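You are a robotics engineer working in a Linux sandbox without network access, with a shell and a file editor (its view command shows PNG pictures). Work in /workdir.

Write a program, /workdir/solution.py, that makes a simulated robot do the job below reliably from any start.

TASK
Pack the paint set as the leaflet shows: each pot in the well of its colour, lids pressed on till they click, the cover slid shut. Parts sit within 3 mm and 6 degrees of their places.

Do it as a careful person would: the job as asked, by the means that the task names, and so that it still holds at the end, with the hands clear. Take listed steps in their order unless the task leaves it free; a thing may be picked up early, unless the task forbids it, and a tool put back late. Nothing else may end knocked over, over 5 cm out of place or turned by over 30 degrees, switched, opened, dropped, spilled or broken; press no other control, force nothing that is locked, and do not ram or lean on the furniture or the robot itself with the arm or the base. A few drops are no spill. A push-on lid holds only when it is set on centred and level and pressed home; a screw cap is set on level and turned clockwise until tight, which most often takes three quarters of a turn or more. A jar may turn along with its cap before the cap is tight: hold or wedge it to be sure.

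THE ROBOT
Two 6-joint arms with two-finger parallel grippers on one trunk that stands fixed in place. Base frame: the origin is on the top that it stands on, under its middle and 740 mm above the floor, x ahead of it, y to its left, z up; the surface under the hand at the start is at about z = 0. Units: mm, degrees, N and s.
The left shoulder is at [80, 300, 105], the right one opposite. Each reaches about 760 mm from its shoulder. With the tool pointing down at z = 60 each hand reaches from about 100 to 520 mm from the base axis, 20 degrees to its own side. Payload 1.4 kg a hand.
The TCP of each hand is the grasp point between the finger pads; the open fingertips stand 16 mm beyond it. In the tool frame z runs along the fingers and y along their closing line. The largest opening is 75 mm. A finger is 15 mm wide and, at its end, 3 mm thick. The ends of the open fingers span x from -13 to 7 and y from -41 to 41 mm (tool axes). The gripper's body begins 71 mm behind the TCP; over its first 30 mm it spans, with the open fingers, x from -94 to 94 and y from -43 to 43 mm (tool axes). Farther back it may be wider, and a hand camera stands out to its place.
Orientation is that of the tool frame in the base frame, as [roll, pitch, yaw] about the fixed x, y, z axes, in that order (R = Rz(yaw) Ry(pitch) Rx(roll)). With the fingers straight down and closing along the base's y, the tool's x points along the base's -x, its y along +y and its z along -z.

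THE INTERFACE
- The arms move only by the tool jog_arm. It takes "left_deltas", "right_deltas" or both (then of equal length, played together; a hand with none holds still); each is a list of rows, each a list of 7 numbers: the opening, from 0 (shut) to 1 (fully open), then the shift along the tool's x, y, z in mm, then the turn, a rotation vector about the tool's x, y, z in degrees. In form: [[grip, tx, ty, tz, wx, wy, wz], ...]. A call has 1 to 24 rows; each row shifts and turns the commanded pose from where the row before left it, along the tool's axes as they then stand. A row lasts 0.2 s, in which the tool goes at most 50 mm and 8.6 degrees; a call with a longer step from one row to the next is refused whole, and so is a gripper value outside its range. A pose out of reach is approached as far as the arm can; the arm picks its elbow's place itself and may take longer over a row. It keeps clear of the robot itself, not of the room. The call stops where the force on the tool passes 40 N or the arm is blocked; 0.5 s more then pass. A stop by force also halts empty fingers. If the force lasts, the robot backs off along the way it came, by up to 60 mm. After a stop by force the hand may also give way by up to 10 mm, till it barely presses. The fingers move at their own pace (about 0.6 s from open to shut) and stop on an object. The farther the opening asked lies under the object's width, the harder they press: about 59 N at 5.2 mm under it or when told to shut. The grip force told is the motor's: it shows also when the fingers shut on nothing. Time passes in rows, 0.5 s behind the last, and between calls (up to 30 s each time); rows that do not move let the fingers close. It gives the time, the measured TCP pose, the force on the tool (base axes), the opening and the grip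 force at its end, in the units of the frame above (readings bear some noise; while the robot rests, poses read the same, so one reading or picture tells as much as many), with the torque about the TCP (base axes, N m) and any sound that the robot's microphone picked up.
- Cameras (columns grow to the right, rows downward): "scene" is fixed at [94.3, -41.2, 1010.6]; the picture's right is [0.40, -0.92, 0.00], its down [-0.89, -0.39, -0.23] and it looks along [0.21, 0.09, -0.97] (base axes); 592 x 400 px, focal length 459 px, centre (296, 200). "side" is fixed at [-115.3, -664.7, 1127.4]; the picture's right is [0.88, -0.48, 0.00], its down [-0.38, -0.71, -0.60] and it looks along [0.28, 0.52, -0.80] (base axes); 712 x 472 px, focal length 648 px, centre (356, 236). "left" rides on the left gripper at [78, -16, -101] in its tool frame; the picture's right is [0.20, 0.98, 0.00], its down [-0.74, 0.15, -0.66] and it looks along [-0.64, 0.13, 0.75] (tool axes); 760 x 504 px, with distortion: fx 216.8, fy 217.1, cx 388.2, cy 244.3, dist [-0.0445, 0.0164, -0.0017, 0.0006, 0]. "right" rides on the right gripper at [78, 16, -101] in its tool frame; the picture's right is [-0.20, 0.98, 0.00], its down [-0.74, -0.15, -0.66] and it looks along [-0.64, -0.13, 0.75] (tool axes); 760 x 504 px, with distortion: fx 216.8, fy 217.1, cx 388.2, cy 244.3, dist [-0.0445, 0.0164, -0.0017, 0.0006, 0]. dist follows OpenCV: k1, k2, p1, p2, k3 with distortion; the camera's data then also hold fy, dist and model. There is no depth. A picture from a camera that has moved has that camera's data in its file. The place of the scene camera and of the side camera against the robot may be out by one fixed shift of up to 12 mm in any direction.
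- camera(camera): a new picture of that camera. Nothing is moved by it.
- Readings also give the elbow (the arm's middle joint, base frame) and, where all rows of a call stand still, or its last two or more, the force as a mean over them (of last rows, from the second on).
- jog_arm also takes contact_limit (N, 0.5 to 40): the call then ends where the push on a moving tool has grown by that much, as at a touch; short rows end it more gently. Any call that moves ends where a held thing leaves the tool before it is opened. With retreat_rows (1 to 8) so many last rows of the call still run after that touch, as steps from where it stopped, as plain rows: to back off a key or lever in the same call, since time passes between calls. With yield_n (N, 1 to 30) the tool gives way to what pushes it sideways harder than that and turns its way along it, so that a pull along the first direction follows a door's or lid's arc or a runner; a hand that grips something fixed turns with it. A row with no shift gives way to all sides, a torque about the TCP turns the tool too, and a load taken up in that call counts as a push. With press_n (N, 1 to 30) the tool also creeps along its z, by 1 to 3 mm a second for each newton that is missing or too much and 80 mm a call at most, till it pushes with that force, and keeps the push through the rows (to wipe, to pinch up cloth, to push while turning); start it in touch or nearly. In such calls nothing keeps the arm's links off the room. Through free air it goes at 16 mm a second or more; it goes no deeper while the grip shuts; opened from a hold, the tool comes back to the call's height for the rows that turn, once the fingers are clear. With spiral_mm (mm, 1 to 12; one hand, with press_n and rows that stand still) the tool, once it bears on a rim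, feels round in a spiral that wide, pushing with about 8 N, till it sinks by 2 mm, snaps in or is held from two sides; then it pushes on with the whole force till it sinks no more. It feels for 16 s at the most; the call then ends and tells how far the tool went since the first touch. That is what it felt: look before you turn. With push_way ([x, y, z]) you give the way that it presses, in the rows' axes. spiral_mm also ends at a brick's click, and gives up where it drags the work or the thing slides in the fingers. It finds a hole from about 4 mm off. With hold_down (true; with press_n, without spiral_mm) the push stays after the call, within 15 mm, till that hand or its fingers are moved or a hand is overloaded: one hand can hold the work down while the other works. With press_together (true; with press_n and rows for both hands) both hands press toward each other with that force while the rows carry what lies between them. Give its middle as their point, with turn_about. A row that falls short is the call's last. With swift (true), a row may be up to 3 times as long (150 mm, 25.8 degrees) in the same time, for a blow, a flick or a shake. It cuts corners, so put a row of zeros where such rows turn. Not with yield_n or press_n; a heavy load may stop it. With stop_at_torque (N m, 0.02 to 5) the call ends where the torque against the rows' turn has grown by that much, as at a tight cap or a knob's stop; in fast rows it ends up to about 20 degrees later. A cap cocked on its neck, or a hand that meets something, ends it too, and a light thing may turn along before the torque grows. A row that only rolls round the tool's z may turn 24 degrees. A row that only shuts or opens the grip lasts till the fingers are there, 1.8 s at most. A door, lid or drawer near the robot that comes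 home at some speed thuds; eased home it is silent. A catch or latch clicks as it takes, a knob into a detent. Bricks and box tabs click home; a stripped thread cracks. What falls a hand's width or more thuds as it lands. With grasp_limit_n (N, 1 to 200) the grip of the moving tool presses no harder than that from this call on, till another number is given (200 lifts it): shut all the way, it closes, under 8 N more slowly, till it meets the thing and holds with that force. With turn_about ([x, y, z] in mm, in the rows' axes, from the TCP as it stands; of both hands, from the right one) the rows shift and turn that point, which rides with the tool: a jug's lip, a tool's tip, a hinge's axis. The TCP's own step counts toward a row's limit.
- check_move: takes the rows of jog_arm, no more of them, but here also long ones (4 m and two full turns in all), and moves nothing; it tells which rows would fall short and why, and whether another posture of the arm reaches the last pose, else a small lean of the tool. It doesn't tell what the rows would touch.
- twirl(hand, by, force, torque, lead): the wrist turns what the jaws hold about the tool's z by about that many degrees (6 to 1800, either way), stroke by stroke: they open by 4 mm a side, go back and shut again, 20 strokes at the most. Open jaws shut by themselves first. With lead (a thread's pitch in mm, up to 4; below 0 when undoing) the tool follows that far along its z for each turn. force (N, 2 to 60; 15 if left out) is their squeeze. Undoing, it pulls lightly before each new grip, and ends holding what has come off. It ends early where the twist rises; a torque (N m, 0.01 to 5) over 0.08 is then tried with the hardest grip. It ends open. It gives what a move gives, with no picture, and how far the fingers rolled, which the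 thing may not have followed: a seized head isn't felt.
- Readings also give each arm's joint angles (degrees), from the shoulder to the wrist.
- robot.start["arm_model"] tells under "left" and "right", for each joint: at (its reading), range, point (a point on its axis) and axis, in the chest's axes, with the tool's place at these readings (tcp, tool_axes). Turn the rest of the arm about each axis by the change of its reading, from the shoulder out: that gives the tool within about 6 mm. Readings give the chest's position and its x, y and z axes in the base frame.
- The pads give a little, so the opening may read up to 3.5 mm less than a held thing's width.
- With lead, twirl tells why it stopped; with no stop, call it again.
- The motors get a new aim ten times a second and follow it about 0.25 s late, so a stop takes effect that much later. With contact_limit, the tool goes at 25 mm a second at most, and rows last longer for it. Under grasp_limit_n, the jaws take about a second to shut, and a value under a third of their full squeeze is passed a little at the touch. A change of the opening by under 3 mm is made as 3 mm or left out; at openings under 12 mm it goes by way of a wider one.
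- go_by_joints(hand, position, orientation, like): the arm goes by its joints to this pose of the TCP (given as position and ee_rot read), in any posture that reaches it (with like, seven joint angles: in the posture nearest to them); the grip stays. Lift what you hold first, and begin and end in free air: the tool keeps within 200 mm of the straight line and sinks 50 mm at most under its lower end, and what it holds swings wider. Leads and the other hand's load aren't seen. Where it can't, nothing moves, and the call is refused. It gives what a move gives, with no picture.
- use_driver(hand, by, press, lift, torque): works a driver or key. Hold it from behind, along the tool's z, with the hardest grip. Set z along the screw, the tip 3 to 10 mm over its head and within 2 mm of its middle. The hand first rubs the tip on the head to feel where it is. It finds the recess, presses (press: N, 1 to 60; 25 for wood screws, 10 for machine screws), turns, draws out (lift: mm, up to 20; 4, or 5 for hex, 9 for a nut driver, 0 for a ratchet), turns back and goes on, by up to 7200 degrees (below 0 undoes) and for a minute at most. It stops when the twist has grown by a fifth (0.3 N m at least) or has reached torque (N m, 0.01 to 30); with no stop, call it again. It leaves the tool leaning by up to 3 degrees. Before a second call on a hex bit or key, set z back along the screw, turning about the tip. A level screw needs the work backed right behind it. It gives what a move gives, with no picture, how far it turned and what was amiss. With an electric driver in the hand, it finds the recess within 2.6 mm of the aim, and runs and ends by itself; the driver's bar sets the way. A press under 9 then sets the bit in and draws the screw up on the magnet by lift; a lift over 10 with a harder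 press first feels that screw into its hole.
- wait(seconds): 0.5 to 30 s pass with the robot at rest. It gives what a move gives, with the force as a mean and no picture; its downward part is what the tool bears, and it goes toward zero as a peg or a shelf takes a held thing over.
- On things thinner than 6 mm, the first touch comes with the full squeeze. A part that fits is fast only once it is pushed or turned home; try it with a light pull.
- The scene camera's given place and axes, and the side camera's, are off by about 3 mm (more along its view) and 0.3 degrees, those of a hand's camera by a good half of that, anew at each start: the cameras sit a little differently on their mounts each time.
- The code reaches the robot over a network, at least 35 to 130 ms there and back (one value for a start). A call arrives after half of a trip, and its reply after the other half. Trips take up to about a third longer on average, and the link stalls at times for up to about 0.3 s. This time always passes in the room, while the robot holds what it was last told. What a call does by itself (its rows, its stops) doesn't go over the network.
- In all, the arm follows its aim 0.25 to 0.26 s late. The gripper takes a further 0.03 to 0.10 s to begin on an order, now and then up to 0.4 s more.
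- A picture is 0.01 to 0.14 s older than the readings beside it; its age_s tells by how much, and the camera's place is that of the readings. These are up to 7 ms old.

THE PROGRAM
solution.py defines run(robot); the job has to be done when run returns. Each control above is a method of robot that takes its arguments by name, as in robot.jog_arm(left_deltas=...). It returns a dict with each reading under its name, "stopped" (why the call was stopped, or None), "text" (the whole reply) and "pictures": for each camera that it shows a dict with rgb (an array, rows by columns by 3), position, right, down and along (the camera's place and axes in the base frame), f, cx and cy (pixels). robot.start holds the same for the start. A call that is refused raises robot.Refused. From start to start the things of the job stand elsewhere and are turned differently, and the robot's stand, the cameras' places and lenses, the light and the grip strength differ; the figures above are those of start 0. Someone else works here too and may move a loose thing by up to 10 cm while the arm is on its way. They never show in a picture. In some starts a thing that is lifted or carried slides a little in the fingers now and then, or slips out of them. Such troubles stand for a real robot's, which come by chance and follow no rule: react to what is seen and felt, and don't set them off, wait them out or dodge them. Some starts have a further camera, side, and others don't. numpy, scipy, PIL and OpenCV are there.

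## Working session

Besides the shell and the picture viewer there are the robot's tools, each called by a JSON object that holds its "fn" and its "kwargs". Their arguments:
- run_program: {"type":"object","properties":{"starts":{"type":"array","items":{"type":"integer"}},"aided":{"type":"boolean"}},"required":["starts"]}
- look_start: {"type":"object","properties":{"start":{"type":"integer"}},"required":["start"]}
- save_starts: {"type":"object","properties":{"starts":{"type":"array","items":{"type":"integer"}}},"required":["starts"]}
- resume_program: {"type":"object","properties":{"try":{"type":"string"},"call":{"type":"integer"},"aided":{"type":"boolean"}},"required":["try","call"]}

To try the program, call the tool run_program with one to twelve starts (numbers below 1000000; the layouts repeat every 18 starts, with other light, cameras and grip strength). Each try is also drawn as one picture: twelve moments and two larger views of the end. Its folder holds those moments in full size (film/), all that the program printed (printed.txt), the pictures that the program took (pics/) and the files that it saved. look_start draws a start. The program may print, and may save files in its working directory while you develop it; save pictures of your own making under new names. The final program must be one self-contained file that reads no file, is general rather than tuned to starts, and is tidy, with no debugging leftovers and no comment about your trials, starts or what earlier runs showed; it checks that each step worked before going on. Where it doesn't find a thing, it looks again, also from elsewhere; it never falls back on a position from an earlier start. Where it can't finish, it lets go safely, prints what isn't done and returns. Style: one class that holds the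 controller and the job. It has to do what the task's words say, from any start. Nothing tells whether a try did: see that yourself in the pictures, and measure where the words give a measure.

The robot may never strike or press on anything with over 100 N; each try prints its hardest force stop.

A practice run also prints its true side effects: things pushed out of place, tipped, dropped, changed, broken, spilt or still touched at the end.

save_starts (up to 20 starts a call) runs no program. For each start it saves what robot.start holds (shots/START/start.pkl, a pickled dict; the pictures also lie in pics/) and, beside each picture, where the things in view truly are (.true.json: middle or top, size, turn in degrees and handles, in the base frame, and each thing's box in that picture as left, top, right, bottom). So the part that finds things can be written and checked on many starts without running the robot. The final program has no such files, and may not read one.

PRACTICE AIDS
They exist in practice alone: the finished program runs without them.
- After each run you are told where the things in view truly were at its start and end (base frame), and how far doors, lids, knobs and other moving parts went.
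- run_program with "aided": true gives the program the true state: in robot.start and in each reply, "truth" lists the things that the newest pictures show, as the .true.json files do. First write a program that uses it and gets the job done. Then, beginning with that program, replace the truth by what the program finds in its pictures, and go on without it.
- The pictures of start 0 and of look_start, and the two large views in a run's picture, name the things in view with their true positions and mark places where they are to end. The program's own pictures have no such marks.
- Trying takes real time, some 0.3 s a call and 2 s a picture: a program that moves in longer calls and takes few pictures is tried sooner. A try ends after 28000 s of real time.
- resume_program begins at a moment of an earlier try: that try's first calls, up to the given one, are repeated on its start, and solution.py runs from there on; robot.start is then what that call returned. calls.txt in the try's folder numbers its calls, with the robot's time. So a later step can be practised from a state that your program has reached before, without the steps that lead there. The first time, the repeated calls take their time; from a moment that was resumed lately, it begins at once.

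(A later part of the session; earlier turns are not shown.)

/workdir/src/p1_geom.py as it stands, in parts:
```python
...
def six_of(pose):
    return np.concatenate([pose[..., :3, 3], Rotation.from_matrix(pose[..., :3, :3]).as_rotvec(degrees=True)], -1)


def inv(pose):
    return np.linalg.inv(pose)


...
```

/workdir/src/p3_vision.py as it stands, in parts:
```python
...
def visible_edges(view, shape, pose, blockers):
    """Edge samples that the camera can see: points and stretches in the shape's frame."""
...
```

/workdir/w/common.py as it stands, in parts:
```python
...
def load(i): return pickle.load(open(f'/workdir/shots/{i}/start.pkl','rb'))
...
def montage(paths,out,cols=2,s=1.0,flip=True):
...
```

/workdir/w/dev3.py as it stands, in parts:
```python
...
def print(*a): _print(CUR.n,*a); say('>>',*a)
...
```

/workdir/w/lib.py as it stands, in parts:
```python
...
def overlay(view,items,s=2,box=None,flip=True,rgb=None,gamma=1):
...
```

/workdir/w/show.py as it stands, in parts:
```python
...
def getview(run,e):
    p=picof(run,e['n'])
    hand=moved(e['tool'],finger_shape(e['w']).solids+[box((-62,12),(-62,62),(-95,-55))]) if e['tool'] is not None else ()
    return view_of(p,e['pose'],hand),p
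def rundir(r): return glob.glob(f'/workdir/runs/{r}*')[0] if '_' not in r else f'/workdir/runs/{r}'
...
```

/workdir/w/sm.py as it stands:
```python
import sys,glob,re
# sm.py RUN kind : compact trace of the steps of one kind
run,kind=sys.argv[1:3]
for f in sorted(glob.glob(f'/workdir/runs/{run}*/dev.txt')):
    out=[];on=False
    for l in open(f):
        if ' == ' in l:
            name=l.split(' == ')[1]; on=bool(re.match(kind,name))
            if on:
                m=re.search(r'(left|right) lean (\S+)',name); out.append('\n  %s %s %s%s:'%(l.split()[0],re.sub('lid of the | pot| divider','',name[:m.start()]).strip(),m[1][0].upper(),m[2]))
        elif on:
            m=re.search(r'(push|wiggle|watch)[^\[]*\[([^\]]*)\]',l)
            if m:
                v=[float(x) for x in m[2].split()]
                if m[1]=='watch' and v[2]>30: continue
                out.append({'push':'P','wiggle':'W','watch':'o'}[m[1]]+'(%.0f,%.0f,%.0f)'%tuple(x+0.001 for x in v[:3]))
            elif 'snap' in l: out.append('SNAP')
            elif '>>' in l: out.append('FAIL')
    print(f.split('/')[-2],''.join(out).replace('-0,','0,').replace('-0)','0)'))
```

```bash
cd /workdir; awk '/# mark yellow pot/{f=1} f' runs/037_start106/dev.txt | cut -c1-220 | head -20; grep calibrated runs/037_start106/dev.txt; echo; awk '/# mark cover/{f=1} f' runs/037_start101/dev.txt | cut -c1-200 | head -30; echo; python w/sm.py 037_start96 'long|lid'; grep -A8 "== lid of the blue" runs/037_start96/dev.txt | cut -c1-160 | head -40; cat w/bg/d3.txt | grep -v "ok  $" | grep -v "ok " | cut -c1-250 | head -20; wc -l w/bg/d3.txt
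```

```text
162 # mark yellow pot
162 == yellow pot right lean 12 hold 0 val 0.87 from [ 490 -377    0    0] goal None case [297 -28  -1 -87]
168   spot yellow pot OK 84 0.84 [-5.1 -1.6  0.7 -0.8 -0.2 -0. ] z 0.7
170   spot yellow pot OK 84 0.95 [ 1.4 -2.2 -1.8 -0.1 -0.3 -0. ] z -1.0
174   load 58 0.97 [ 1.1 -0.3  2.2 -0.2  0.3 -0. ] k0 [ 0. 11. 11.] w 29.0
176   watch [-1.   1.7 58.9  0.2  0.2  0.7] case 681 0.91 3.7 | load 57 0.88 [ 1.  -0.4  2.3 -0.4  0.3 -0. ] k0 [ 0. 10. 10.] w 29.0 trim [ 0.9 -0.4  2.3]
178   watch [ 0.8  1.5 13.4  1.1  0.   0.3] case 603 0.88 1.1 | load 49 0.84 [ 2.2  0.1  1.4  0.4 -0.   0. ] k0 [0. 8. 9.] w 29.0 trim [ 0.9 -0.1  1.7]
179   push [ 0.5  1.3  1.2  0.3 -0.1 -0.1] F [3.0, 3.7, 5.8]
180   watch [-5.1  1.4  4.7 -0.   1.8 -0.2] case 581 0.87 0.5 | load 39 0.85 [-3.   0.4  5.1  0.   1.8  0. ] SLIDk2 [ 0. 32. 32.] w 29.0 trim [ 0.9 -0.1  1.7]
182   watch [ 3.5  4.7 11.  -0.  -1.2 -0.1] case 599 0.88 0.3 | load 48 0.83 [ 1.6 -0.1  1.8  0.1  0.2  0. ] k0 [0. 4. 5.] w 29.0 trim [0.7 0.3 1.7]
183   push [ 2.5  5.4  7.3  0.2 -0.4  0.1] F [0.5, -0.1, 4.7]
184   watch [ 1.7  4.6  7.7 -0.1 -0.8 -0.1] case 595 0.85 0.8 | load 43 0.88 [ 1.3 -0.3  2.3 -0.2 -0.2 -0. ] k0 [4. 9. 8.] w 29.0 trim [0.7 0.3 1.7]
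186   watch [ 0.7  3.3 11.8  0.7  0.4  0.5] case 599 0.88 1.7 | load 47 0.77 [ 1.6 -0.1  2.  -0.  -0.1 -0. ] k0 [-0.  8.  8.] w 29.0 trim [1.4 0.  2.3]
187   push [-1.6 -0.5  1.7  0.1  0.2  0. ] F [1.0, 2.8, 3.8]
188   watch [-6.1  0.5  5.1  0.2  1.9  0.2] case 584 0.86 0.6 | load 38 0.79 [-3.5  0.5  5.5  0.1  1.6  0. ] SLIDk1 [22. 24. 22.] w 29.0 trim [1.4 0.  2.3]
190   watch [ 1.9 -0.9 11.2 -0.  -1.4 -0.1] case 591 0.87 0.5 | load 46 0.74 [ 1.6 -0.1  2.  -0.  -0.  -0. ] k0 [2. 8. 8.] w 29.0 trim [1.4 0.6 2.1]
191   push [-0.1  0.5  1.7  0.3 -0.2  0.2] F [2.0, 2.6, 3.1]
192   watch [-5.9  0.2  4.9  0.4  1.5  0.1] case 581 0.86 1.2 | load 38 0.84 [-3.5  0.5  5.5  0.   1.6  0. ] SLIDk1 [24. 23. 23.] w 29.0 trim [1.4 0.6 2.1]
194   watch [ 5.9  4.9 28.9 -0.7 -2.   0.2] case 615 0.91 0.9 | load 58 0.92 [ 1.3 -0.2  2.  -0.2  0.2 -0. ] k0 [-16.   7.   7.] w 29.0 trim [1.1 0.6 0.5]
195   push [-3.3  4.   7.3 -0.6  0.9 -0.3] F [1.8, -0.8, 5.2]
41 calibrated right [ 0.  -0.8  0.3  4.7 -2.2  1.8] [19.   8.  -4.7] [  75.3   16.4 -100.4] 7
65 calibrated left [-0.  -0.6  0.1 -2.   0.6  0.4] [-9.6 -1.3  1.3] [  78.9  -15.  -103.2] 7

338 # mark cover
338 == cover right lean 0 hold 0 val 0.56 from [ 148 -464    0  177] goal None case [ 302 -125    0  -89]
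341   spot cover OK 280 0.96 [ 1.6  0.8  1.5  0.8 -0.7 -0. ] z 1.5
343   spot cover OK 270 0.84 [-0.6 -0.2  0.2  0.1 -0.1  0.4] z 1.7
347   load 243 0.88 [-1.6  3.5 -1.7 13.7  1.1  0.3] SLIDk2 [ 0. 74. 67.] w 13.2
347 >> cover: the cover cannot be brought over its place
355 == cover right lean 12 hold 0 val 0.95 from [ 163 -468    0 -165] goal None case [ 302 -125    0  -89]
357   spot cover OK 286 0.94 [ 2.1  1.1  1.7  0.6 -0.8 -0.3] z 1.7
359   spot cover OK 273 0.9 [ 0.5  0.2 -0.1  0.1 -0.5 -0.3] z 1.6
363   load 243 0.97 [-0.1 -0.6 -0.   0.1  0.   0.3] k0 [0. 0. 1.] w 13.2
365   watch [169.4   0.6  22.3  -0.4  -0.4  -0. ] case 730 0.89 1.3 | load 243 0.91 [-0.  -0.6  0.   0.   0.1  0.3] k0 [ 0.  1. -1.] w 13.2 trim [-0.1  0.1  1.5]
367   watch [167.5  -5.5  13.6  -5.    0.6   0.5] case 774 0.9 1.7 | load 243 0.95 [-0.  -0.6  0.   0.1  0.1  0.2] k0 [0. 1. 1.] w 13.2 trim [0.4 0.4 1.8]
368   push [165.9  -0.5   1.   -0.4  -0.5  -0.3] F [3.8, -1.5, 1.7]
369   watch [166.3  -0.2   0.6  -0.4  -0.2  -0.6] case 696 0.86 1.4 | load 243 0.91 [-0.1 -0.6  0.   0.1  0.1  0.2] k0 [0. 1. 1.] w 13.2 trim [0.4 0.4 1.8]
370   push [121.1   0.1   0.5  -0.3  -0.4  -0.5] F [-4.0, -2.6, -0.4]
371   watch cover [121.5  -0.6   0.2  -0.1  -0.2  -0.7] True | load 197 0.91 [-0.4 -0.5  0.   0.3  0.5  0. ] k0 [0. 1. 1.] w 13.2
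374   push [126.9   0.3   1.4   0.3  -0.1  -0.1] F [0.4, 1.1, -3.0]
375   push [49.5 -0.2  0.  -0.3 -0.3 -0.1] F [-2.5, -2.4, -0.4]
376   watch cover [49.9 -0.5  0.5 -0.2  0.   0.1] True | load 152 0.91 [-0.8  0.2  0.5  0.4  0.4 -0. ] k0 [0. 1. 2.] w 21.4
377   push [-0.3 -0.1 -0.  -0.3 -1.3 -0.1] F [-2.0, -5.1, -0.6]
378   watch cover [ 0.2  0.8 -0.8 -0.4 -0.5 -0.3] True | load 87 0.87 [-0.8  1.2  0.2  0.2  1.4 -0.1] k0 [0. 2. 2.] w 21.4
384 >> The paint set is packed.
384 >> real 992

037_start96 
  36 long R12:o(0,-1,26)P(0,1,19)o(0,2,19)W(1,2,19)o(0,1,19)W(0,2,19)o(0,2,19)W(-1,2,19)o(0,2,19)P(0,0,30)o(0,0,29)P(0,1,19)o(1,2,19)W(1,2,19)o(1,2,19)W(1,2,19)o(1,2,19)W(0,2,19)o(0,2,19)P(0,-1,29)o(1,-1,28)P(0,2,18)o(0,3,19)W(1,2,19)o(1,2,19)W(1,2,19)o(1,2,19)W(0,2,19)o(1,2,19)P(1,-1,28)o(1,-2,28)P(1,1,19)o(0,2,19)W(0,2,19)o(1,2,19)W(0,1,19)o(0,1,19)W(0,1,19)o(0,1,19)P(0,-1,27)o(0,-1,27)FAIL
  97 long R12:o(0,1,26)P(0,-1,19)o(0,-1,19)W(0,0,20)o(0,-1,19)W(0,-1,12)o(0,0,13)P(0,0,0)o(-1,0,-1)
  278 red R18:o(-4,0,17)P(-3,0,6)P(1,0,2)P(1,0,2)P(1,0,1)SNAPP(0,0,0)
  298 yellow R6:o(5,0,18)P(3,-1,6)P(-1,0,1)P(-1,0,1)P(0,0,0)SNAPP(-1,1,-1)
  320 green R38:o(5,1,20)P(4,2,8)P(0,0,2)P(-1,0,1)P(-2,0,1)SNAPP(-2,0,0)
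  340 blue R6:FAIL
  365 blue R-8:o(3,0,16)P(3,0,5)P(-2,0,1)P(-1,0,0)P(0,0,0)SNAPP(1,0,-2)
340 == lid of the blue pot right lean 6 hold 0 val 0.98 from [ 294 -495    0    0] goal None case [ 287 -291    0  -91]
343   spot lid of the blue pot FAIL 73 0.13 [ 5.9  2.1 -0.  -0.1 -0.1 -0. ] z -0.0
343   spot lid of the blue pot FAIL 61 0.18 [ 9.1 -4.9  3.8 -0.2 -0.1  0. ] z 3.8
343 >> lid of the blue pot: the lid of the blue pot is not where it was
349   locate case 1 0.7 [ 287 -291    0  -91]
349   locate cover 1 0.85 [ 267 -672    0  -13]
349   locate lid of the blue pot 1 0.89 None
351   locate lid of the blue pot 3 0.89 None
354   locate lid of the blue pot 4 0.89 None
--
365 == lid of the blue pot right lean -8 hold 0 val 0.46 from [ 131 -411    0    0] goal None case [ 287 -291    0  -91]
368   spot lid of the blue pot OK 72 0.82 [-0.4 -0.5  1.  -0.4 -0.8  0. ] z 1.0
370   spot lid of the blue pot OK 72 0.83 [-0.9 -0.4  1.1  0.2  0.4  0. ] z 2.0
374   load 43 0.91 [ 1.1 -0.3  0.2 -0.1 -0.   0. ] k0 [0. 2. 4.] w 31.2
377   watch [-1.   1.3 37.6  0.2 -0.4 -0.4] case 546 0.81 1.1 | load 44 0.84 [ 0.8 -0.1  1.1 -0.2 -0.1  0. ] k0 [0. 3. 3.] w 31.2 trim [ 0.7 -0.8  0.3]
379   watch [ 3.2  0.2 15.9  1.2 14.7 -0.2] case 455 0.79 0.6 | load 44 0.95 [ 0.7  0.   1.1 -0.1 -0.3  0. ] k0 [0. 5. 5.] w 31.2 trim [ 0.9 -0.4  1.2]
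380   push [ 2.6 -0.1  5.2  0.7 15.3 -0.1] F [1.6, 0.8, 3.8]
381   push [-2.  -0.5  1.1  0.2  0.5 -0. ] F [0.1, 1.4, -0.1]
382   push [-1.  -0.2  0.2  0.3  0.  -0.3] 5 N F [-0.5, 0.8, 6.8]
lid of the blue pot: a place is out of the right arm's reach

lid of the blue pot: a place is out of the right arm's reach

lid of the blue pot: a place is out of the right arm's reach

141 w/bg/d3.txt
```

```bash
cd /workdir; awk '/# mark yellow pot/{f=1} f' runs/037_start106/dev.txt | cut -c1-220 | sed -n 21,30p; cd w; python show.py 037_start106 178,180,188,192 3.5 "(300,110,480,290)"; grep -B1 -A1 "out of the" bg/d3.txt | cut -c1-600 | head -12
```

```text
196   watch [-5.3  3.4  5.1 -0.5  0.7 -0.4] case 602 0.84 1.3 | load 39 0.31 [ 0.4  0.   0.5 -0.1 -0.1 -0. ] k0 [ 3. 15. 21.] w 29.0 trim [1.1 0.6 0.5]
198   watch [  7.3  -0.5  23.7  -0.1 -30.6  -0.5] case 625 0.87 0.9 | load 55 0.77 [ 11.5   0.1   6.7   0.1 -31.6   0. ] SLIDk3 [ 9. 18. 56.] w 29.0 trim [ 1.   1.9 -1.1]
198 >> yellow pot: a place is out of the right arm's reach
200 >> yellow pot: a place is out of the right arm's reach
202 >> yellow pot: a place is out of the right arm's reach
204 >> yellow pot: a place is out of the right arm's reach
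206 >> yellow pot: a place is out of the right arm's reach
208 >> yellow pot: a place is out of the right arm's reach
210 >> yellow pot: a place is out of the right arm's reach
212 >> yellow pot: a place is out of the right arm's reach
3 13 low 0.45 calls 332 10s ok MOVED lid of the green pot [ 329.  -72. -166.] MOVED green pot [177. -84. 103.] CALl15 cas:L18/0.78->(385,50,-59) div:L12/0.96 div:L12/0.96 div:L12/0.93 div:L18/0.85 pot:L18/0.91 CALr15 pot:R30/0.45 pot:L18/0.82 pot:L24/0.82 bru:L6c/0.66 lid:L24/0.87 lid:L30/0.82 lid:L24/0.83 lid:R30/0.57 cov:R18/0.67 
lid of the blue pot: a place is out of the right arm's reach

--
3 14 low 0.45 calls 332 10s ok MOVED lid of the green pot [ 364. -173. -143.] MOVED case [380.  46.  -2.] CALl15 cas:L18c/0.78->(385,50,-59) div:L12/0.96 div:L12/0.96 div:L12/0.91 div:L24/0.85 pot:L18/0.91 CALr15 pot:R30/0.45 pot:L18/0.82 pot:L24/0.80 bru:L6c/0.64 lid:L24/0.86 lid:L30/0.82 lid:L30/0.80 lid:R30/0.57 cov:R18/0.67 
lid of the blue pot: a place is out of the right arm's reach

--
3 15 low 0.40 calls 356 9s ok MOVED case [401.  76.  -5.] MOVED red pot [ 154. -199.  -27.] CALl15 cas:L18/0.78->(385,50,-59) div:L12/0.96 div:L12/0.96 div:L12/0.93 div:L18/0.85 CALr15 pot:R12/0.76->(270,-85,45) pot:L12/0.85 pot:R30/0.40 pot:L18/0.82 pot:L24/0.80 bru:L6c/0.52 lid:L30/0.81 lid:L30/0.82 lid:L24/0.86 lid:R30/0.57 cov:R18/0.67 
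lid of the blue pot: a place is out of the right arm's reach
```

View /workdir/w/m.png

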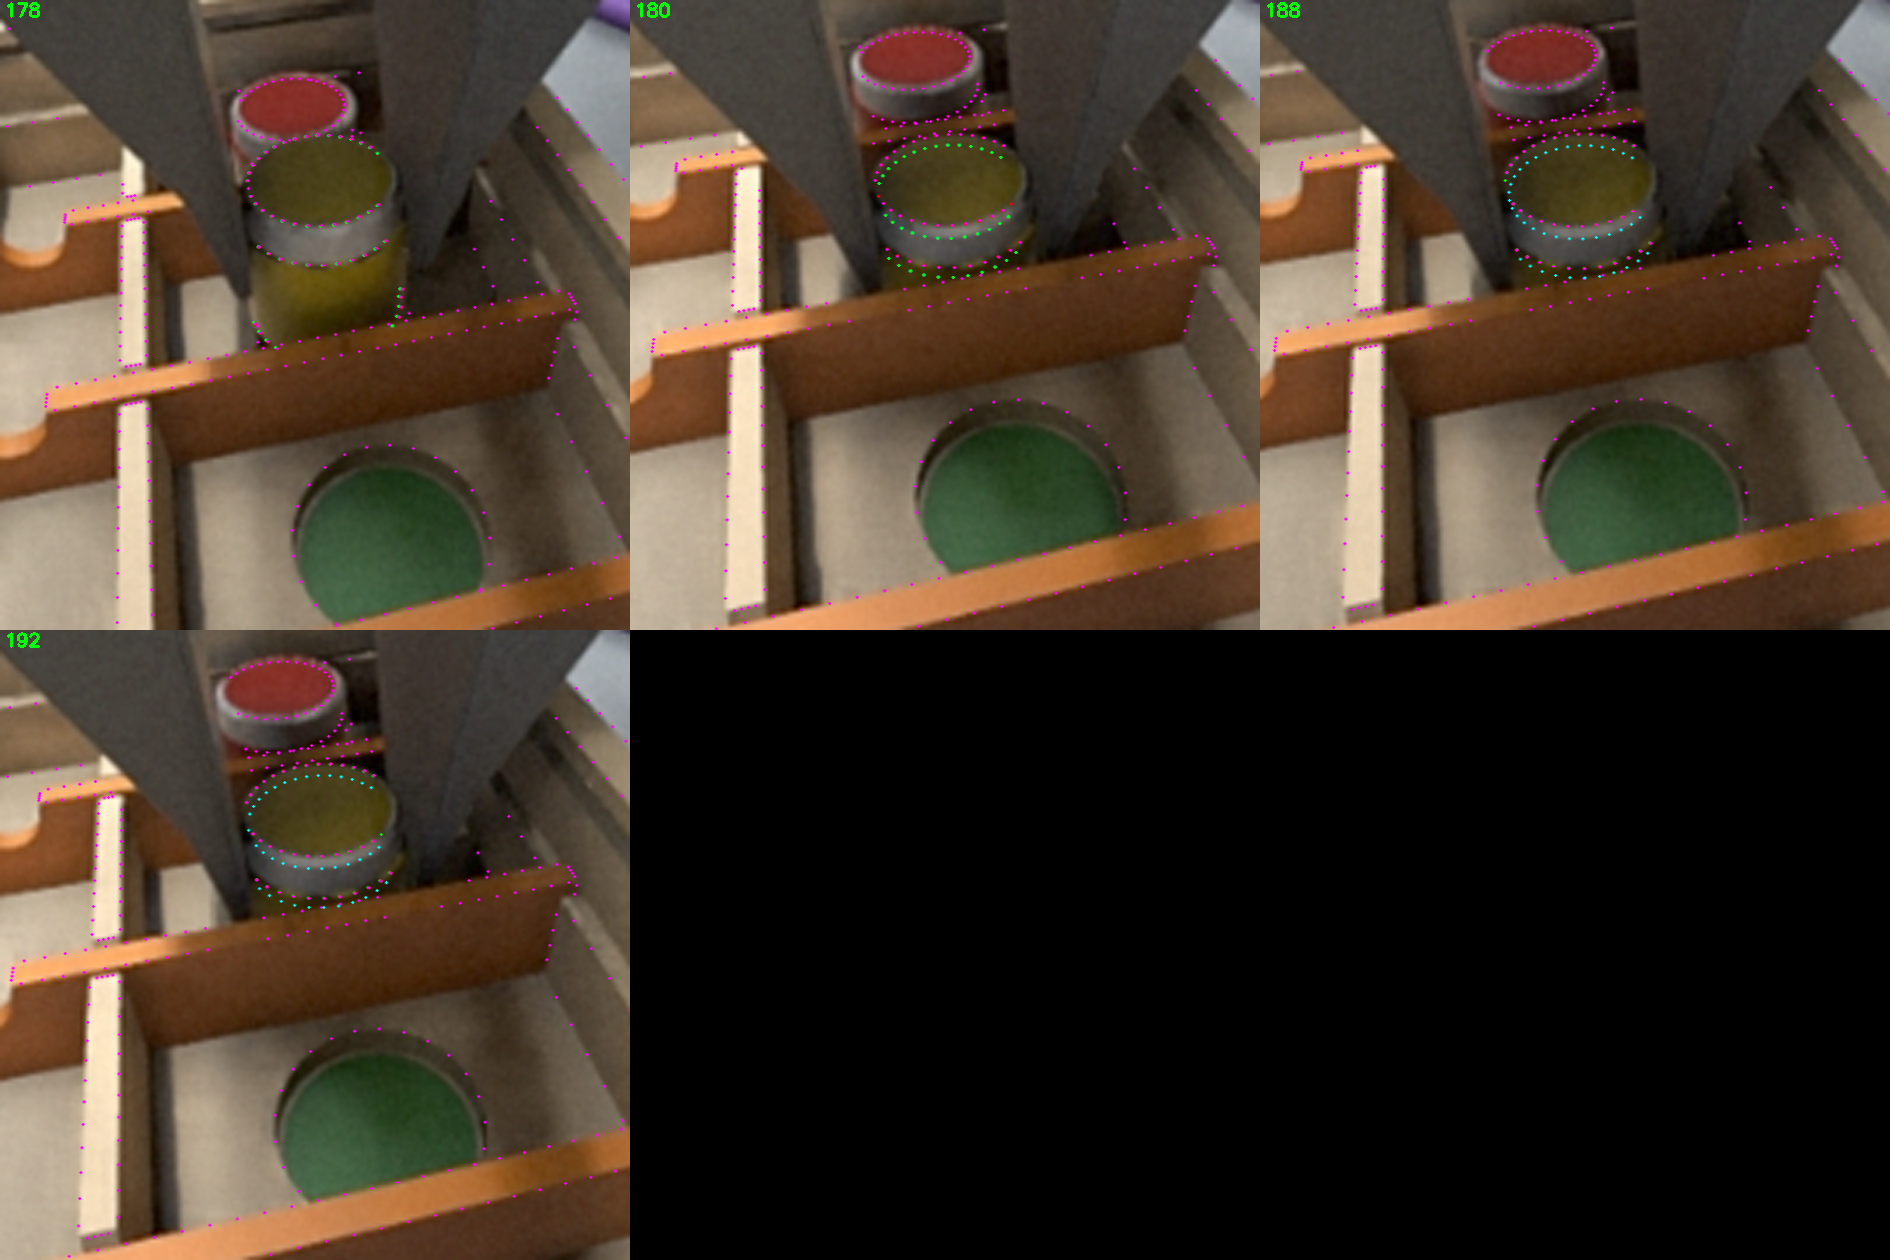

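```bash
cd /workdir; cat src/p3_vision.py
```

```text
# ---------------------------------------------------------------- pictures

def camera_pose(picture):
    pose = at(*picture["position"])
    pose[:3, :3] = Rotation.from_matrix(np.column_stack([picture[k] for k in ("right", "down", "along")])).as_matrix()
    return pose


def view_of(picture, pose, hand=()):
    """A picture with its camera's pose and a colour label for each pixel; the solids in hand are masked out."""
    rgb = np.asarray(picture["rgb"], np.float32)
    shift = 0.0 if "dist" in picture else -0.5
    view = Record(pose=pose, eye=pose[:3, 3], rgb=cv2.GaussianBlur(rgb, (0, 0), 0.7), size=np.array(rgb.shape[1::-1]),
                  focal=np.array([picture["f"], picture.get("fy", picture["f"])]),
                  centre=np.array([picture["cx"], picture["cy"]]) + shift,
                  dist=np.array(picture.get("dist", np.zeros(5)), float))
    mask = np.zeros(rgb.shape[:2], np.uint8)
    for body in hand:
        cv2.fillConvexPoly(mask, cv2.convexHull(project(view, body.corners)[0].round().astype(np.int32)), 1)
    labels, view.light = colour_labels(view)
    view.labels = np.where(cv2.dilate(mask, np.ones((5, 5))), UNSEEN, labels).astype(np.uint8)
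    return view


def project(view, points):
    """Pixels of points in the base frame, and whether they lie in the picture."""
    local = (points - view.eye) @ view.pose[:3, :3]
    depth = np.maximum(local[..., 2], 1.0)
    x, y = np.clip(local[..., 0] / depth, -3, 3), np.clip(local[..., 1] / depth, -3, 3)
    k1, k2, p1, p2, k3 = view.dist
    r2 = x * x + y * y
    gain = 1 + r2 * (k1 + r2 * (k2 + r2 * k3))
    bent = x * gain + 2 * p1 * x * y + p2 * (r2 + 2 * x * x), y * gain + 2 * p2 * x * y + p1 * (r2 + 2 * y * y)
    pixels = np.stack(bent, -1) * view.focal + view.centre
    return pixels, (local[..., 2] > 10) & (r2 < 4.5) & ((pixels > 2) & (pixels < view.size - 3)).all(-1)


def colours_at(view, points):
    """Colour labels and brightness at points in the base frame."""
    pixels, inside = project(view, points)
    columns, rows = np.moveaxis(np.where(inside[..., None], pixels + 0.5, 0).astype(int), -1, 0)
    return np.where(inside, view.labels[rows, columns], UNSEEN), view.light[rows, columns]


def colour_labels(view):
    """Colour classes and brightness after a white balance on the grey table; white counts as table here."""
    pixels, inside = project(view, grid(range(0, 480, 6), range(-600, 500, 6), [0]))
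    samples = view.rgb[pixels[inside, 1].astype(int), pixels[inside, 0].astype(int)]
    samples = samples[(np.ptp(samples, axis=1) < 0.2 * samples.max(1)) & (samples.max(1) > 70)]
    grey = np.median(samples, 0) if len(samples) > 30 else np.full(3, 135.0)
    hue, sat, value = cv2.split(cv2.cvtColor(view.rgb / grey.astype(np.float32), cv2.COLOR_RGB2HSV))
    neutral = (sat < 0.2) | (sat * value < 0.07)
    rules = [(neutral & (value > 0.42), TABLE), (neutral, DARK),
             ((hue < 11) | (hue > 335), RED), ((hue < 26.5) & (sat > 0.52), ORANGE),
             ((hue < 26.5) & (value < 0.75), BROWN), ((hue < 39) | ((hue < 65) & (sat < 0.4)), WOOD),
             (hue < 65, YELLOW), (hue < 150, GREEN), (hue < 195, OTHER), (hue < 245, BLUE), (hue < 310, PURPLE)]
    return np.select(*zip(*rules), OTHER), value


def swatches(shape, eye):
    """What colours a shape shows to an eye in its own frame: points, labels, and a table that scores what is seen."""
    random = np.random.default_rng(0)
    aims = [random.uniform(shape.low - (7, 7, 0), shape.high + (7, 7, 0), (260, 3))]
    aims += [random.dirichlet(np.full(len(s.corners), 0.3), 14) @ s.corners
             for s in shape.solids if s.colour != shape.colour]
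    aims += [random.uniform(shape.low, shape.high, (40, 3)) * keep + bound * (1 - keep) + out * (1 - keep)
             for keep in 1 - np.eye(3)[:2] for bound, out in ((shape.low, -4), (shape.high, 4))]
    rays = np.vstack(aims) - eye
    depths = entry_depths(eye, rays, shape.solids)
    hit = np.isfinite(depths.min(0))
    colours = np.array([s.colour for s in shape.solids] + [AROUND])
    labels = np.where(hit, colours[depths.argmin(0)], AROUND)
    points = eye + rays * np.where(hit, depths.min(0), 1.0)[:, None]
    scores = np.eye(AROUND + 1)
    scores[AROUND] = 0.6
    scores[AROUND, [TABLE, shape.colour]] = 1.0, 0.0
    scores[:, [DARK, UNSEEN]] = 0.45
    return points[labels != OTHER], labels[labels != OTHER], scores


def colour_match(view, poses, points, labels, scores):
    """How well poses agree with the picture's colours, from 0 to 1; white is what outshines the table around."""
    seen, light = colours_at(view, apply(poses, points))
    ground = (seen == TABLE) & (labels == AROUND)
    level = ((light * ground).sum(-1, keepdims=True) + 1) / (ground.sum(-1, keepdims=True) + 1)
    seen = np.where((seen == TABLE) & (light > 1.17 * level), WHITE, seen)
    weights = np.bincount(labels)[labels] ** -0.6
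    return scores[labels, seen] @ weights / weights.sum()


def best_offset(score, spread, rounds, count):
    """Cross-entropy search for the offset with the highest score, starting from a normal spread about zero."""
    random, mean, cov = np.random.default_rng(0), np.zeros(len(spread)), spread
    for _ in range(rounds):
        trials = random.multivariate_normal(mean, cov, count, method="eigh")
        elite = trials[np.argsort(score(trials))[-count // 10:]]
        mean, cov = elite.mean(0), 0.8 * np.cov(elite.T) + 0.2 * cov
    return mean


def fit_colours(view, shape, pose, spread, blockers=()):
    """The pose near a given one that best matches the picture's colours, and its score."""
    for scale in (1.0, 0.15):
        points, labels, scores = swatches(shape, apply(inv(pose), [view.eye])[0])
        free = ~hidden(view.eye, apply(pose, points), blockers)
        if free.sum() < 20:
            return pose, 0.0
        match = lambda poses: colour_match(view, poses, points[free], labels[free], scores)
        pose = pose @ motion(best_offset(lambda six: match(pose @ motion(six)), spread * scale, 6, 160))
    return pose, np.interp(free[labels != AROUND].mean(), (0, 0.95), (0.45, match(pose)))


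def find(view, shape, blockers, allowed):
    """The best few upright places on the table for a shape, as (score, pose); allowed filters points in the base frame."""
    size = shape.high - shape.low
    cell = np.clip(size[:2].mean() / 8, 5, 18)
    xs, ys = np.arange(-60, 640, cell), np.arange(-900, 620, cell)
    seeds = grid(xs, ys, [size[2] * 0.8])
    seen, light = colours_at(view, seeds)
    if shape.colour == WHITE:
        level = median_filter(light.reshape(len(xs), len(ys)), 11).ravel()
        seen = np.where((seen == TABLE) & (light > 1.15 * level), WHITE, seen)
    free = lambda points: allowed(points) & (clearance(points, blockers) > 1) & ~hidden(view.eye, points, blockers)
    seeds = seeds[seen == shape.colour]
    seeds = seeds[free(seeds)]
    if not len(seeds):
        return []
    seeds = seeds[::len(seeds) // 1200 + 1]
    poses = at(seeds[:, :1], seeds[:, 1:2], 0, np.arange(0, shape.period or 1, 12)).reshape(-1, 4, 4)
    points, labels, scores = swatches(shape, np.array([0, 0, 3000.0]))
    score = np.concatenate([colour_match(view, part, points[::2], labels[::2], scores)
                            for part in np.array_split(poses, len(poses) // 1500 + 1)])
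    found = []
    while len(found) < 4 and score.max() > 0.4:
        best = poses[score.argmax()]
        pose, value = fit_colours(view, shape, best, spread_of(cell, cell, 0, 0, 0, 7 * bool(shape.period)), blockers)
        found += [(value, pose)] * bool(free(raised(pose, size[2] * 0.8)[None, :3, 3])[0])
        score[(gap(poses, best) < 0.7 * size[:2].max()) & (np.abs(wrap(yaw_of(poses) - yaw_of(best))) < 40)] = 0
    return sorted(found, key=lambda entry: -entry[0])


def visible_edges(view, shape, pose, blockers):
    """Edge samples that the camera can see: points and stretches in the shape's frame."""
    eye = apply(inv(pose), [view.eye])[0]
    points, stretch, radius = shape.edges[:, :3], shape.edges[:, 3:6], shape.edges[:, 6:]
    along = stretch / np.linalg.norm(stretch, axis=1, keepdims=True)
    across = np.cross(along, eye - points)
    distance = np.linalg.norm(across, axis=1, keepdims=True) + 1e-9
    across, share = across / distance, np.clip(radius / distance, -1, 1)
    points = points + radius * (across * np.sqrt(1 - share ** 2) + np.cross(across, along) * share)
    placed = apply(pose, points)
    seen = ~hidden(eye, points, shape.solids) & ~hidden(view.eye, placed, blockers) & (colours_at(view, placed)[0] != UNSEEN)
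    seen &= distance[:, 0] > 0.25 * np.linalg.norm(eye - points, axis=1)
    return points[seen], stretch[seen]


def edge_profiles(view, pose, points, stretch, offsets):
    """For each edge sample: the colour contrast across it at pixel offsets, its rate with the pose, and its weight."""
    pixels = project(view, apply(pose, points))[0]
    tangent = (project(view, apply(pose, points + 0.1 * stretch))[0] - pixels) * 10
    length = np.linalg.norm(tangent, axis=1) + 1e-9
    tangent /= length[:, None]
    normal = tangent[:, ::-1] * (-1, 1)
    rates = ((project(view, apply(pose @ motion(np.eye(6) * 0.01), points))[0] - pixels) * normal).sum(-1).T / 0.01
    steps = np.concatenate([[offsets[0] - 0.5], offsets, [offsets[-1] + 0.5]])
    maps = [(pixels[:, None] + steps[:, None] * normal[:, None] + side * tangent[:, None]).astype(np.float32)
            for side in (-1.2, 0, 1.2)]
    colour = np.mean([cv2.remap(view.rgb, m, None, cv2.INTER_CUBIC, borderMode=cv2.BORDER_REPLICATE) for m in maps], 0)
    weights = np.minimum(length / 2.5, 1)
    return np.linalg.norm(colour[:, 2:] - colour[:, :-2], axis=2), rates, weights * min(1, 80 / weights.sum())


def snap_to_edges(view, shape, pose, prior, trust, blockers):
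    """Draws a pose onto the nearest edges in the picture, held back by the prior pose."""
    offsets = np.arange(-6, 7) / 2
    fit = Record(pose=prior, spread=inv(trust), count=0, share=0.0, score=-np.inf)
    for _ in range(3):
        points, stretch = visible_edges(view, shape, pose, blockers)
        if len(points) < 12:
            return fit
        contrast, rates, worth = edge_profiles(view, pose, points, stretch, offsets)
        left, middle, right = contrast[:, :-2], contrast[:, 1:-1], contrast[:, 2:]
        peaks = (middle >= left) & (middle > right) & (middle > 4)
        index = np.arange(len(points)), (peaks * np.minimum(middle, 25) * np.exp(-offsets[1:-1] ** 2 / 4)).argmax(1)
        a, b, c = left[index], middle[index], right[index]
        miss = offsets[1:-1][index[1]] + np.clip(0.25 * (a - c) / np.minimum(a - 2 * b + c, -1e-6), -0.5, 0.5)
        six, away = np.zeros(6), six_of(inv(prior) @ pose)
        for _ in range(5):
            weights = worth * peaks[index] * b / (b + 6) / (0.3 ** 2 + 0.5 * (miss - rates @ six) ** 2)
            normal = trust + rates.T @ (weights[:, None] * rates)
            six = np.linalg.solve(normal, rates.T @ (weights * miss) - trust @ away)
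        pose, miss = pose @ motion(six), miss - rates @ six
    score = 3 * worth @ (peaks[index] * b / (b + 12) * np.exp(-miss ** 2)) - 0.5 * (six + away) @ trust @ (six + away)
    share = np.average(peaks[index] & (np.abs(miss) < 0.8), weights=worth)
    return Record(pose=pose, spread=inv(normal), count=len(points), share=share, score=score)


def fit_edges(view, shape, prior, spread, blockers=(), start=None):
    """Pose of a shape from its edges, given a prior pose and its covariance in mm and degrees along the shape's axes.

    The result holds the pose, its covariance, the number of edge samples in sight and the share of them found.
    """
    trust = inv(spread + 1e-6 * np.eye(6))
    pose, roam = (prior, spread) if start is None else (start, inv(trust + np.diag([0.1, 0.1, 0.1, 0.3, 0.3, 0.3])))
    starts = [pose]
    points, stretch = visible_edges(view, shape, pose, blockers)
    if len(points) >= 12:
        contrast, rates, worth = edge_profiles(view, pose, points, stretch, np.arange(-32, 33) / 2)
        strength = cv2.GaussianBlur(contrast / (contrast + 12), (0, 0), 1.0, sigmaY=0.01)
        rows, away = np.arange(len(points)), six_of(inv(prior) @ pose)

        def score(six):
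            columns = np.clip(six @ rates.T * 2 + 32.5, 0, 64).astype(int)
            return 3 * strength[rows, columns] @ worth - 0.5 * ((six + away) @ trust * (six + away)).sum(1)

        starts += [pose @ motion(best_offset(score, roam * scale, 10, 600)) for scale in (1.0, 0.3)]
    return max((snap_to_edges(view, shape, pose, prior, trust, blockers) for pose in starts), key=lambda fit: fit.score)
```

```bash
cd /workdir/w; cat > q1.py <<'P'
from show import *
run=rundir('037_start106'); L=pickle.load(open(run+'/log.pkl','rb'))['log']
for n in (178,180,188,192,196):
    es=[e for e in L if e['n']==n][-4:]
    v,p=getview(run,es[0])
    for e in es:
        f=e['fit']; print(n,'score %.1f'%f.score,f.count,'share %.2f'%f.share,six_of(inv(es[0]['prior'])@f.pose),'unblocked count',len(visible_edges(v,e['shape'],f.pose,())[0]), 'prior count',len(visible_edges(v,e['shape'],e['prior'],e['blockers'])[0]))
es=[e for e in L if e['n']==188][-4:]; v,p=getview(run,es[0])
ims=[overlay(v,[(e['shape'],e['fit'].pose,e['blockers'])],10,(355,190,425,260),rgb=p['rgb'],gamma=.6) for e in es[:2]]
montage(ims,'m.png',2,1,False)
P
python q1.py
```

```text
178 score 61.2 49 share 0.84 [ 2.15  0.14  1.43  0.36 -0.04  0.02] unblocked count 58 prior count 48
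178 score 61.2 49 share 0.84 [ 2.15  0.14  1.43  0.36 -0.04  0.02] unblocked count 58 prior count 48
178 score 69.2 48 share 0.79 [ 1.2  -0.13  1.97 -0.01  0.6  -0.  ] unblocked count 57 prior count 48
178 score 70.7 48 share 0.81 [ 1.4  -0.11  1.9   0.07  0.43 -0.  ] unblocked count 58 prior count 48
180 score 23.4 37 share 0.43 [ 0.18  0.32  0.73  0.1  -0.05  0.01] unblocked count 56 prior count 40
180 score 23.4 37 share 0.43 [ 0.18  0.32  0.73  0.1  -0.05  0.01] unblocked count 56 prior count 40
180 score 55.4 39 share 0.85 [-3.01  0.42  5.08  0.    1.78  0.01] unblocked count 58 prior count 40
180 score 55.3 38 share 0.85 [-4.2   0.52  5.85  0.    2.34  0.01] unblocked count 56 prior count 40
188 score 32.4 40 share 0.45 [0.06 0.05 0.62 0.06 0.01 0.  ] unblocked count 59 prior count 40
188 score 54.8 38 share 0.79 [-3.49  0.52  5.47  0.05  1.64  0.02] unblocked count 56 prior count 39
188 score 56.0 38 share 0.82 [-4.5   0.66  6.23  0.05  1.89  0.02] unblocked count 55 prior count 39
188 score 54.4 37 share 0.78 [-4.41  0.63  6.18  0.06  1.83  0.02] unblocked count 55 prior count 39
192 score 32.7 38 share 0.47 [ 0.29  0.17  0.5   0.05 -0.01  0.01] unblocked count 57 prior count 37
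192 score 56.7 38 share 0.84 [-3.46  0.55  5.47  0.    1.64  0.01] unblocked count 56 prior count 39
192 score 56.1 37 share 0.78 [-4.22  0.58  6.08  0.01  1.75  0.01] unblocked count 55 prior count 39
192 score 56.0 37 share 0.78 [-4.5   0.61  6.26  0.    1.91  0.01] unblocked count 55 prior count 39
196 score 23.2 39 share 0.31 [ 0.43  0.04  0.51 -0.08 -0.06 -0.  ] unblocked count 57 prior count 40
196 score 25.7 41 share 0.34 [-3.57  0.29  5.28 -0.06  1.66  0.01] unblocked count 57 prior count 40
196 score 37.7 37 share 0.65 [-1.32 -0.13  6.16 -0.02 -8.7   0.  ] unblocked count 54 prior count 40
196 score 43.8 40 share 0.60 [  4.39  -0.12   3.82  -0.   -14.48   0.  ] unblocked count 55 prior count 40
```

View /workdir/w/m.png

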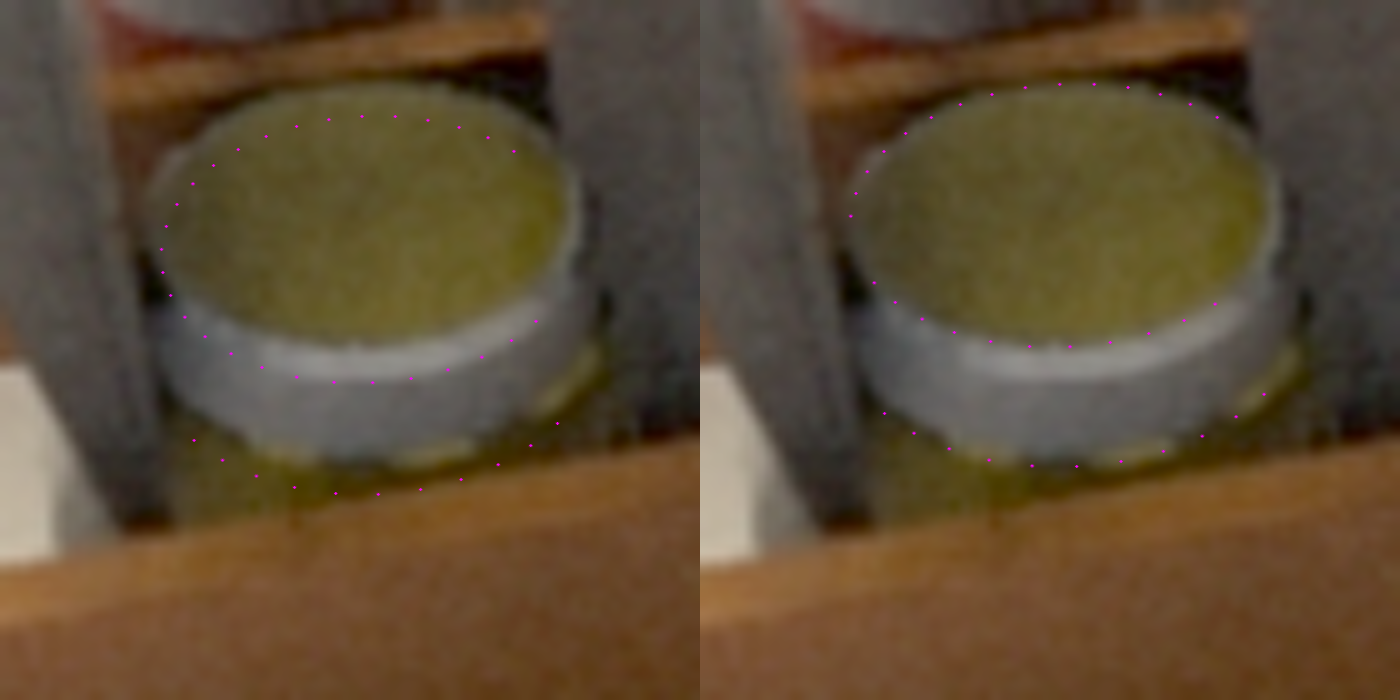

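```bash
cd /workdir; awk '/# mark long/{f=1} f' runs/037_start96/dev.txt | cut -c1-190 | sed -n '1,24p;57,80p'; grep calibrated runs/037_start96/dev.txt; cd w; python show.py 037_start96 49,53,110 1.6 "(100,60,690,330)"
```

```text
36 # mark long divider
36 == long divider right lean 12 hold 0 val 0.87 from [298 -27   3   0] goal None case [ 288 -292    0  -91]
39   spot rack OK 484 0.98 [-0.5  0.5  1.2  0.6  0.3  0.3] z 1.2
41   spot rack OK 457 0.94 [ 0.2 -1.5 -0.4 -0.   0.1 -0.2] z 0.8
45   load 64 0.93 [-0.5 -0.3  1.1  0.1 -0.1 -0. ] k0 [0. 1. 1.] w 3.2
47   watch [ -0.1   1.6  54.8  -0.    0.2 -14.1] case 482 0.95 0.4 | load 64 0.9 [-0.3 -0.3  0.7  0.  -0.2 -0. ] k0 [0. 1. 1.] w 3.2 trim [ 1.3 -0.1  1.1]
49   watch [ 0.1 -1.5 25.5  0.4  0.1 -0.1] case 502 0.89 0.4 | load 62 0.93 [-0.3 -0.2  0.9  0.1 -0.2 -0. ] k0 [0. 1. 1.] w 3.2 trim [ 0.6 -0.1  1.7]
50   push [-0.1  1.2 18.9  0.5 -0.   0. ] F [1.8, 0.5, 10.9]
51   watch [-0.1  1.7 19.1  0.5  0.  -0.2] case 474 0.94 0.7 | load 54 0.94 [-0.4 -0.3  0.9  0.1 -0.1 -0.1] k0 [0. 2. 3.] w 3.2 trim [ 0.6 -0.1  1.7]
52   wiggle (0, 3, 0.8999999999999999) [ 1.   1.6 19.4 -0.2  0.1 -0.1] F [4.9, -0.6, 6.2]
53   watch [-0.1  1.3 19.1 -0.3  0.1 -0.3] case 474 0.92 1.5 | load 54 0.89 [-0.3 -0.3  0.9  0.1 -0.1 -0. ] k0 [0. 4. 5.] w 3.2 trim [ 0.6 -0.1  1.7]
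54   wiggle (0, 5, 1.5) [-0.   1.5 19.1 -0.4  0.1  0.1] F [3.6, -1.8, 4.0]
55   watch [-0.1  1.5 19.1 -0.3  0.1  0.2] case 475 0.93 0.2 | load 54 0.94 [-0.3 -0.3  0.9  0.1 -0.1  0.1] k0 [0. 3. 3.] w 3.2 trim [ 0.6 -0.1  1.7]
56   wiggle (0, 8, 2.4) [-0.9  2.2 19.  -0.   0.2 -0.1] F [3.1, 0.5, 4.2]
57   watch [-0.3  2.3 19.1 -0.1  0.3  0. ] case 487 0.88 1.2 | load 54 0.92 [-0.4 -0.3  0.9  0.1 -0.1 -0.2] k0 [0. 2. 2.] w 3.2 trim [ 0.6 -0.1  1.7]
58   push [-0.   0.2 29.5 -0.4  0.2  0.2] F [0.4, 0.1, -3.6]
59   watch [ 0.  -0.4 29.2 -0.5 -0.   0.3] case 511 0.94 0.6 | load 64 0.96 [-0.2 -0.2  0.8  0.1 -0.2 -0.1] k0 [0. 1. 1.] w 3.2 trim [ 0.6 -0.1  1.7]
60   push [ 0.4  1.1 18.8  0.4  0.1 -0.1] F [1.0, 0.1, 8.6]
61   watch [ 0.5  1.9 18.9  0.4  0.  -0. ] case 492 0.91 1.0 | load 56 0.88 [-0.5 -0.3  0.9  0.  -0.1 -0.1] k0 [0. 5. 4.] w 3.2 trim [ 0.6 -0.1  1.7]
62   wiggle (0, 3, 0.8999999999999999) [ 0.9  1.8 19.   0.2 -0.1  0. ] F [3.3, 0.0, 4.1]
63   watch [ 0.5  1.7 18.9  0.2  0.  -0.1] case 493 0.91 0.5 | load 56 0.9 [-0.5 -0.3  0.8 -0.  -0.1 -0.1] k0 [0. 3. 2.] w 3.2 trim [ 0.6 -0.1  1.7]
64   wiggle (0, 5, 1.5) [ 1.2  1.9 18.6 -0.2  0.   0.1] F [3.4, -0.5, 5.3]
65   watch [ 0.6  1.5 18.8 -0.2  0.1 -0.1] case 491 0.91 0.8 | load 56 0.94 [-0.4 -0.3  0.8 -0.  -0.2 -0.1] k0 [0. 2. 2.] w 3.2 trim [ 0.6 -0.1  1.7]
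66   wiggle (0, 8, 2.4) [ 0.3  2.  18.8 -0.   0.2 -0.3] F [3.3, -0.8, 4.1]
112   wiggle (0, 3, 0.8999999999999999) [ 0.1 -0.4 19.5 -0.2 -0.1 -0.2] F [-4.4, -0.1, 5.7]
113   watch [ 0.2 -0.7 19.2 -0.3 -0.1 -0.3] case 485 0.89 0.4 | load 54 0.95 [ 0.   0.3  0.3 -0.1  0.2 -0.1] k0 [0. 0. 0.] w 3.2 trim [1.2 0.5 0.7]
114   wiggle (0, 5, 1.5) [ 0.3 -0.6 12.4 -0.7 -0.2  0.2] F [-4.5, -0.3, -2.0]
115   watch [-0.4  0.4 12.5 -0.6 -0.3  0.2] case 453 0.92 1.6 | load 50 0.95 [-0.2  0.2  0.4 -0.   0.   0.1] k0 [ 0. -1. -1.] w 3.2 trim [1.2 0.5 0.7]
116   push [-0.3 -0.3 -0.1 -0.4  0.2 -0. ] F [-0.1, 0.7, 7.0]
117   watch [-0.7  0.2 -0.6 -0.4  0.2  0.2] case 417 0.93 1.2 | load 38 1.0 [-0.3  0.3 -0.  -0.   0.1  0. ] k0 [0. 0. 0.] w 3.2 trim [1.2 0.5 0.7]
120 # mark short divider 1
120 == short divider 1 right lean 12 hold 0 val 0.92 from [298 -63   3   0] goal None case [ 287 -292    0  -91]
122   spot rack OK 397 0.96 [-0.7  0.8 -0.1 -0.2 -0.2  0.2] z 0.7
124   spot rack OK 335 0.95 [ 1.2 -1.3 -0.3 -0.  -0.  -0.1] z 0.4
128   load 50 0.95 [-0.3 -0.3  0.1  0.1 -0.1 -0.1] k0 [ 0. -0. -0.] w 3.2
130   watch [ 1.9 -1.  58.8 -0.2 -0.1 20.1] case 665 0.97 0.4 | load 50 0.93 [-0.2 -0.2 -0.1  0.2 -0.2 -0.1] k0 [ 0. -0. -0.] w 3.2 trim [ 1.   0.6 -0.4]
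132   watch [ 0.3  1.6 25.3  0.4  0.5  0.1] case 649 0.96 1.2 | load 38 0.95 [-0.3 -0.3  0.1  0.1 -0.1 -0.1] k0 [0. 0. 0.] w 3.2 trim [0.9 0.2 0.3]
133   push [ 0.2  1.7 19.2  0.3 -0.1  0.2] F [1.6, 0.8, 9.4]
134   watch [ 0.6  0.8 18.8  0.2  0.   0. ] case 643 0.96 1.3 | load 32 0.94 [ 0.2 -0.4 -0.4  0.  -0.  -0. ] k0 [0. 0. 0.] w 3.2 trim [0.9 0.2 0.3]
135   wiggle (0, 3, 0.8999999999999999) [ 0.8  1.3 18.7  0.1 -0.4  0.4] F [-2.1, -1.1, 2.8]
136   watch [ 0.9  0.6 18.3  0.1 -0.3  0.5] case 644 0.96 0.6 | load 30 0.92 [ 0.6 -0.5 -0.7  0.   0.   0.1] k0 [0. 3. 3.] w 3.2 trim [0.9 0.2 0.3]
137   wiggle (0, 5, 1.5) [ 0.9  0.3 13.8 -0.2  0.3 -0.2] F [-1.9, -0.9, 0.3]
138   watch [ 0.1 -0.1 14.4 -0.2  0.2 -0.1] case 638 0.96 0.9 | load 24 1.0 [-0.2 -0.3  0.1  0.  -0.1 -0.1] k0 [0. 1. 1.] w 3.2 trim [0.9 0.2 0.3]
139   push [-0.  -0.2 -0.1 -0.   0.3  0.2] F [-0.1, 0.1, 7.2]
140   watch [ 0.1 -0.   0.3 -0.2  0.2  0.2] case 553 0.97 0.3 | load 20 1.0 [-0.3 -0.3  0.1  0.  -0.1  0. ] k0 [0. 0. 1.] w 3.2 trim [0.9 0.2 0.3]
143 # mark short divider 2
143 == short divider 2 right lean 6 hold 0 val 0.94 from [299 -99   3   0] goal None case [ 287 -291   -1  -91]
145   spot rack OK 264 0.99 [-1.3  1.7  0.1  0.1  0.1  0.2] z 0.6
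33 calibrated right [-0.  -0.5  0.5 -2.7  1.3 -1.7] [-8.5  6.8  3.3] [  77.1   17.8 -103.4] 7Traceback (most recent call last):
  File "/workdir/w/show.py", line 18, in <module>
    p=picof(run,n); im=overlay(view_of(p,camera_pose(p)),[],s,box_,rgb=p['rgb'],gamma=.8)
  File "/workdir/w/show.py", line 6, in picof
    return pic(fs[ns.index(n)-len(ns)][:-4])
                  ~~~~~~~~^^^
ValueError: 110 is not in list
```

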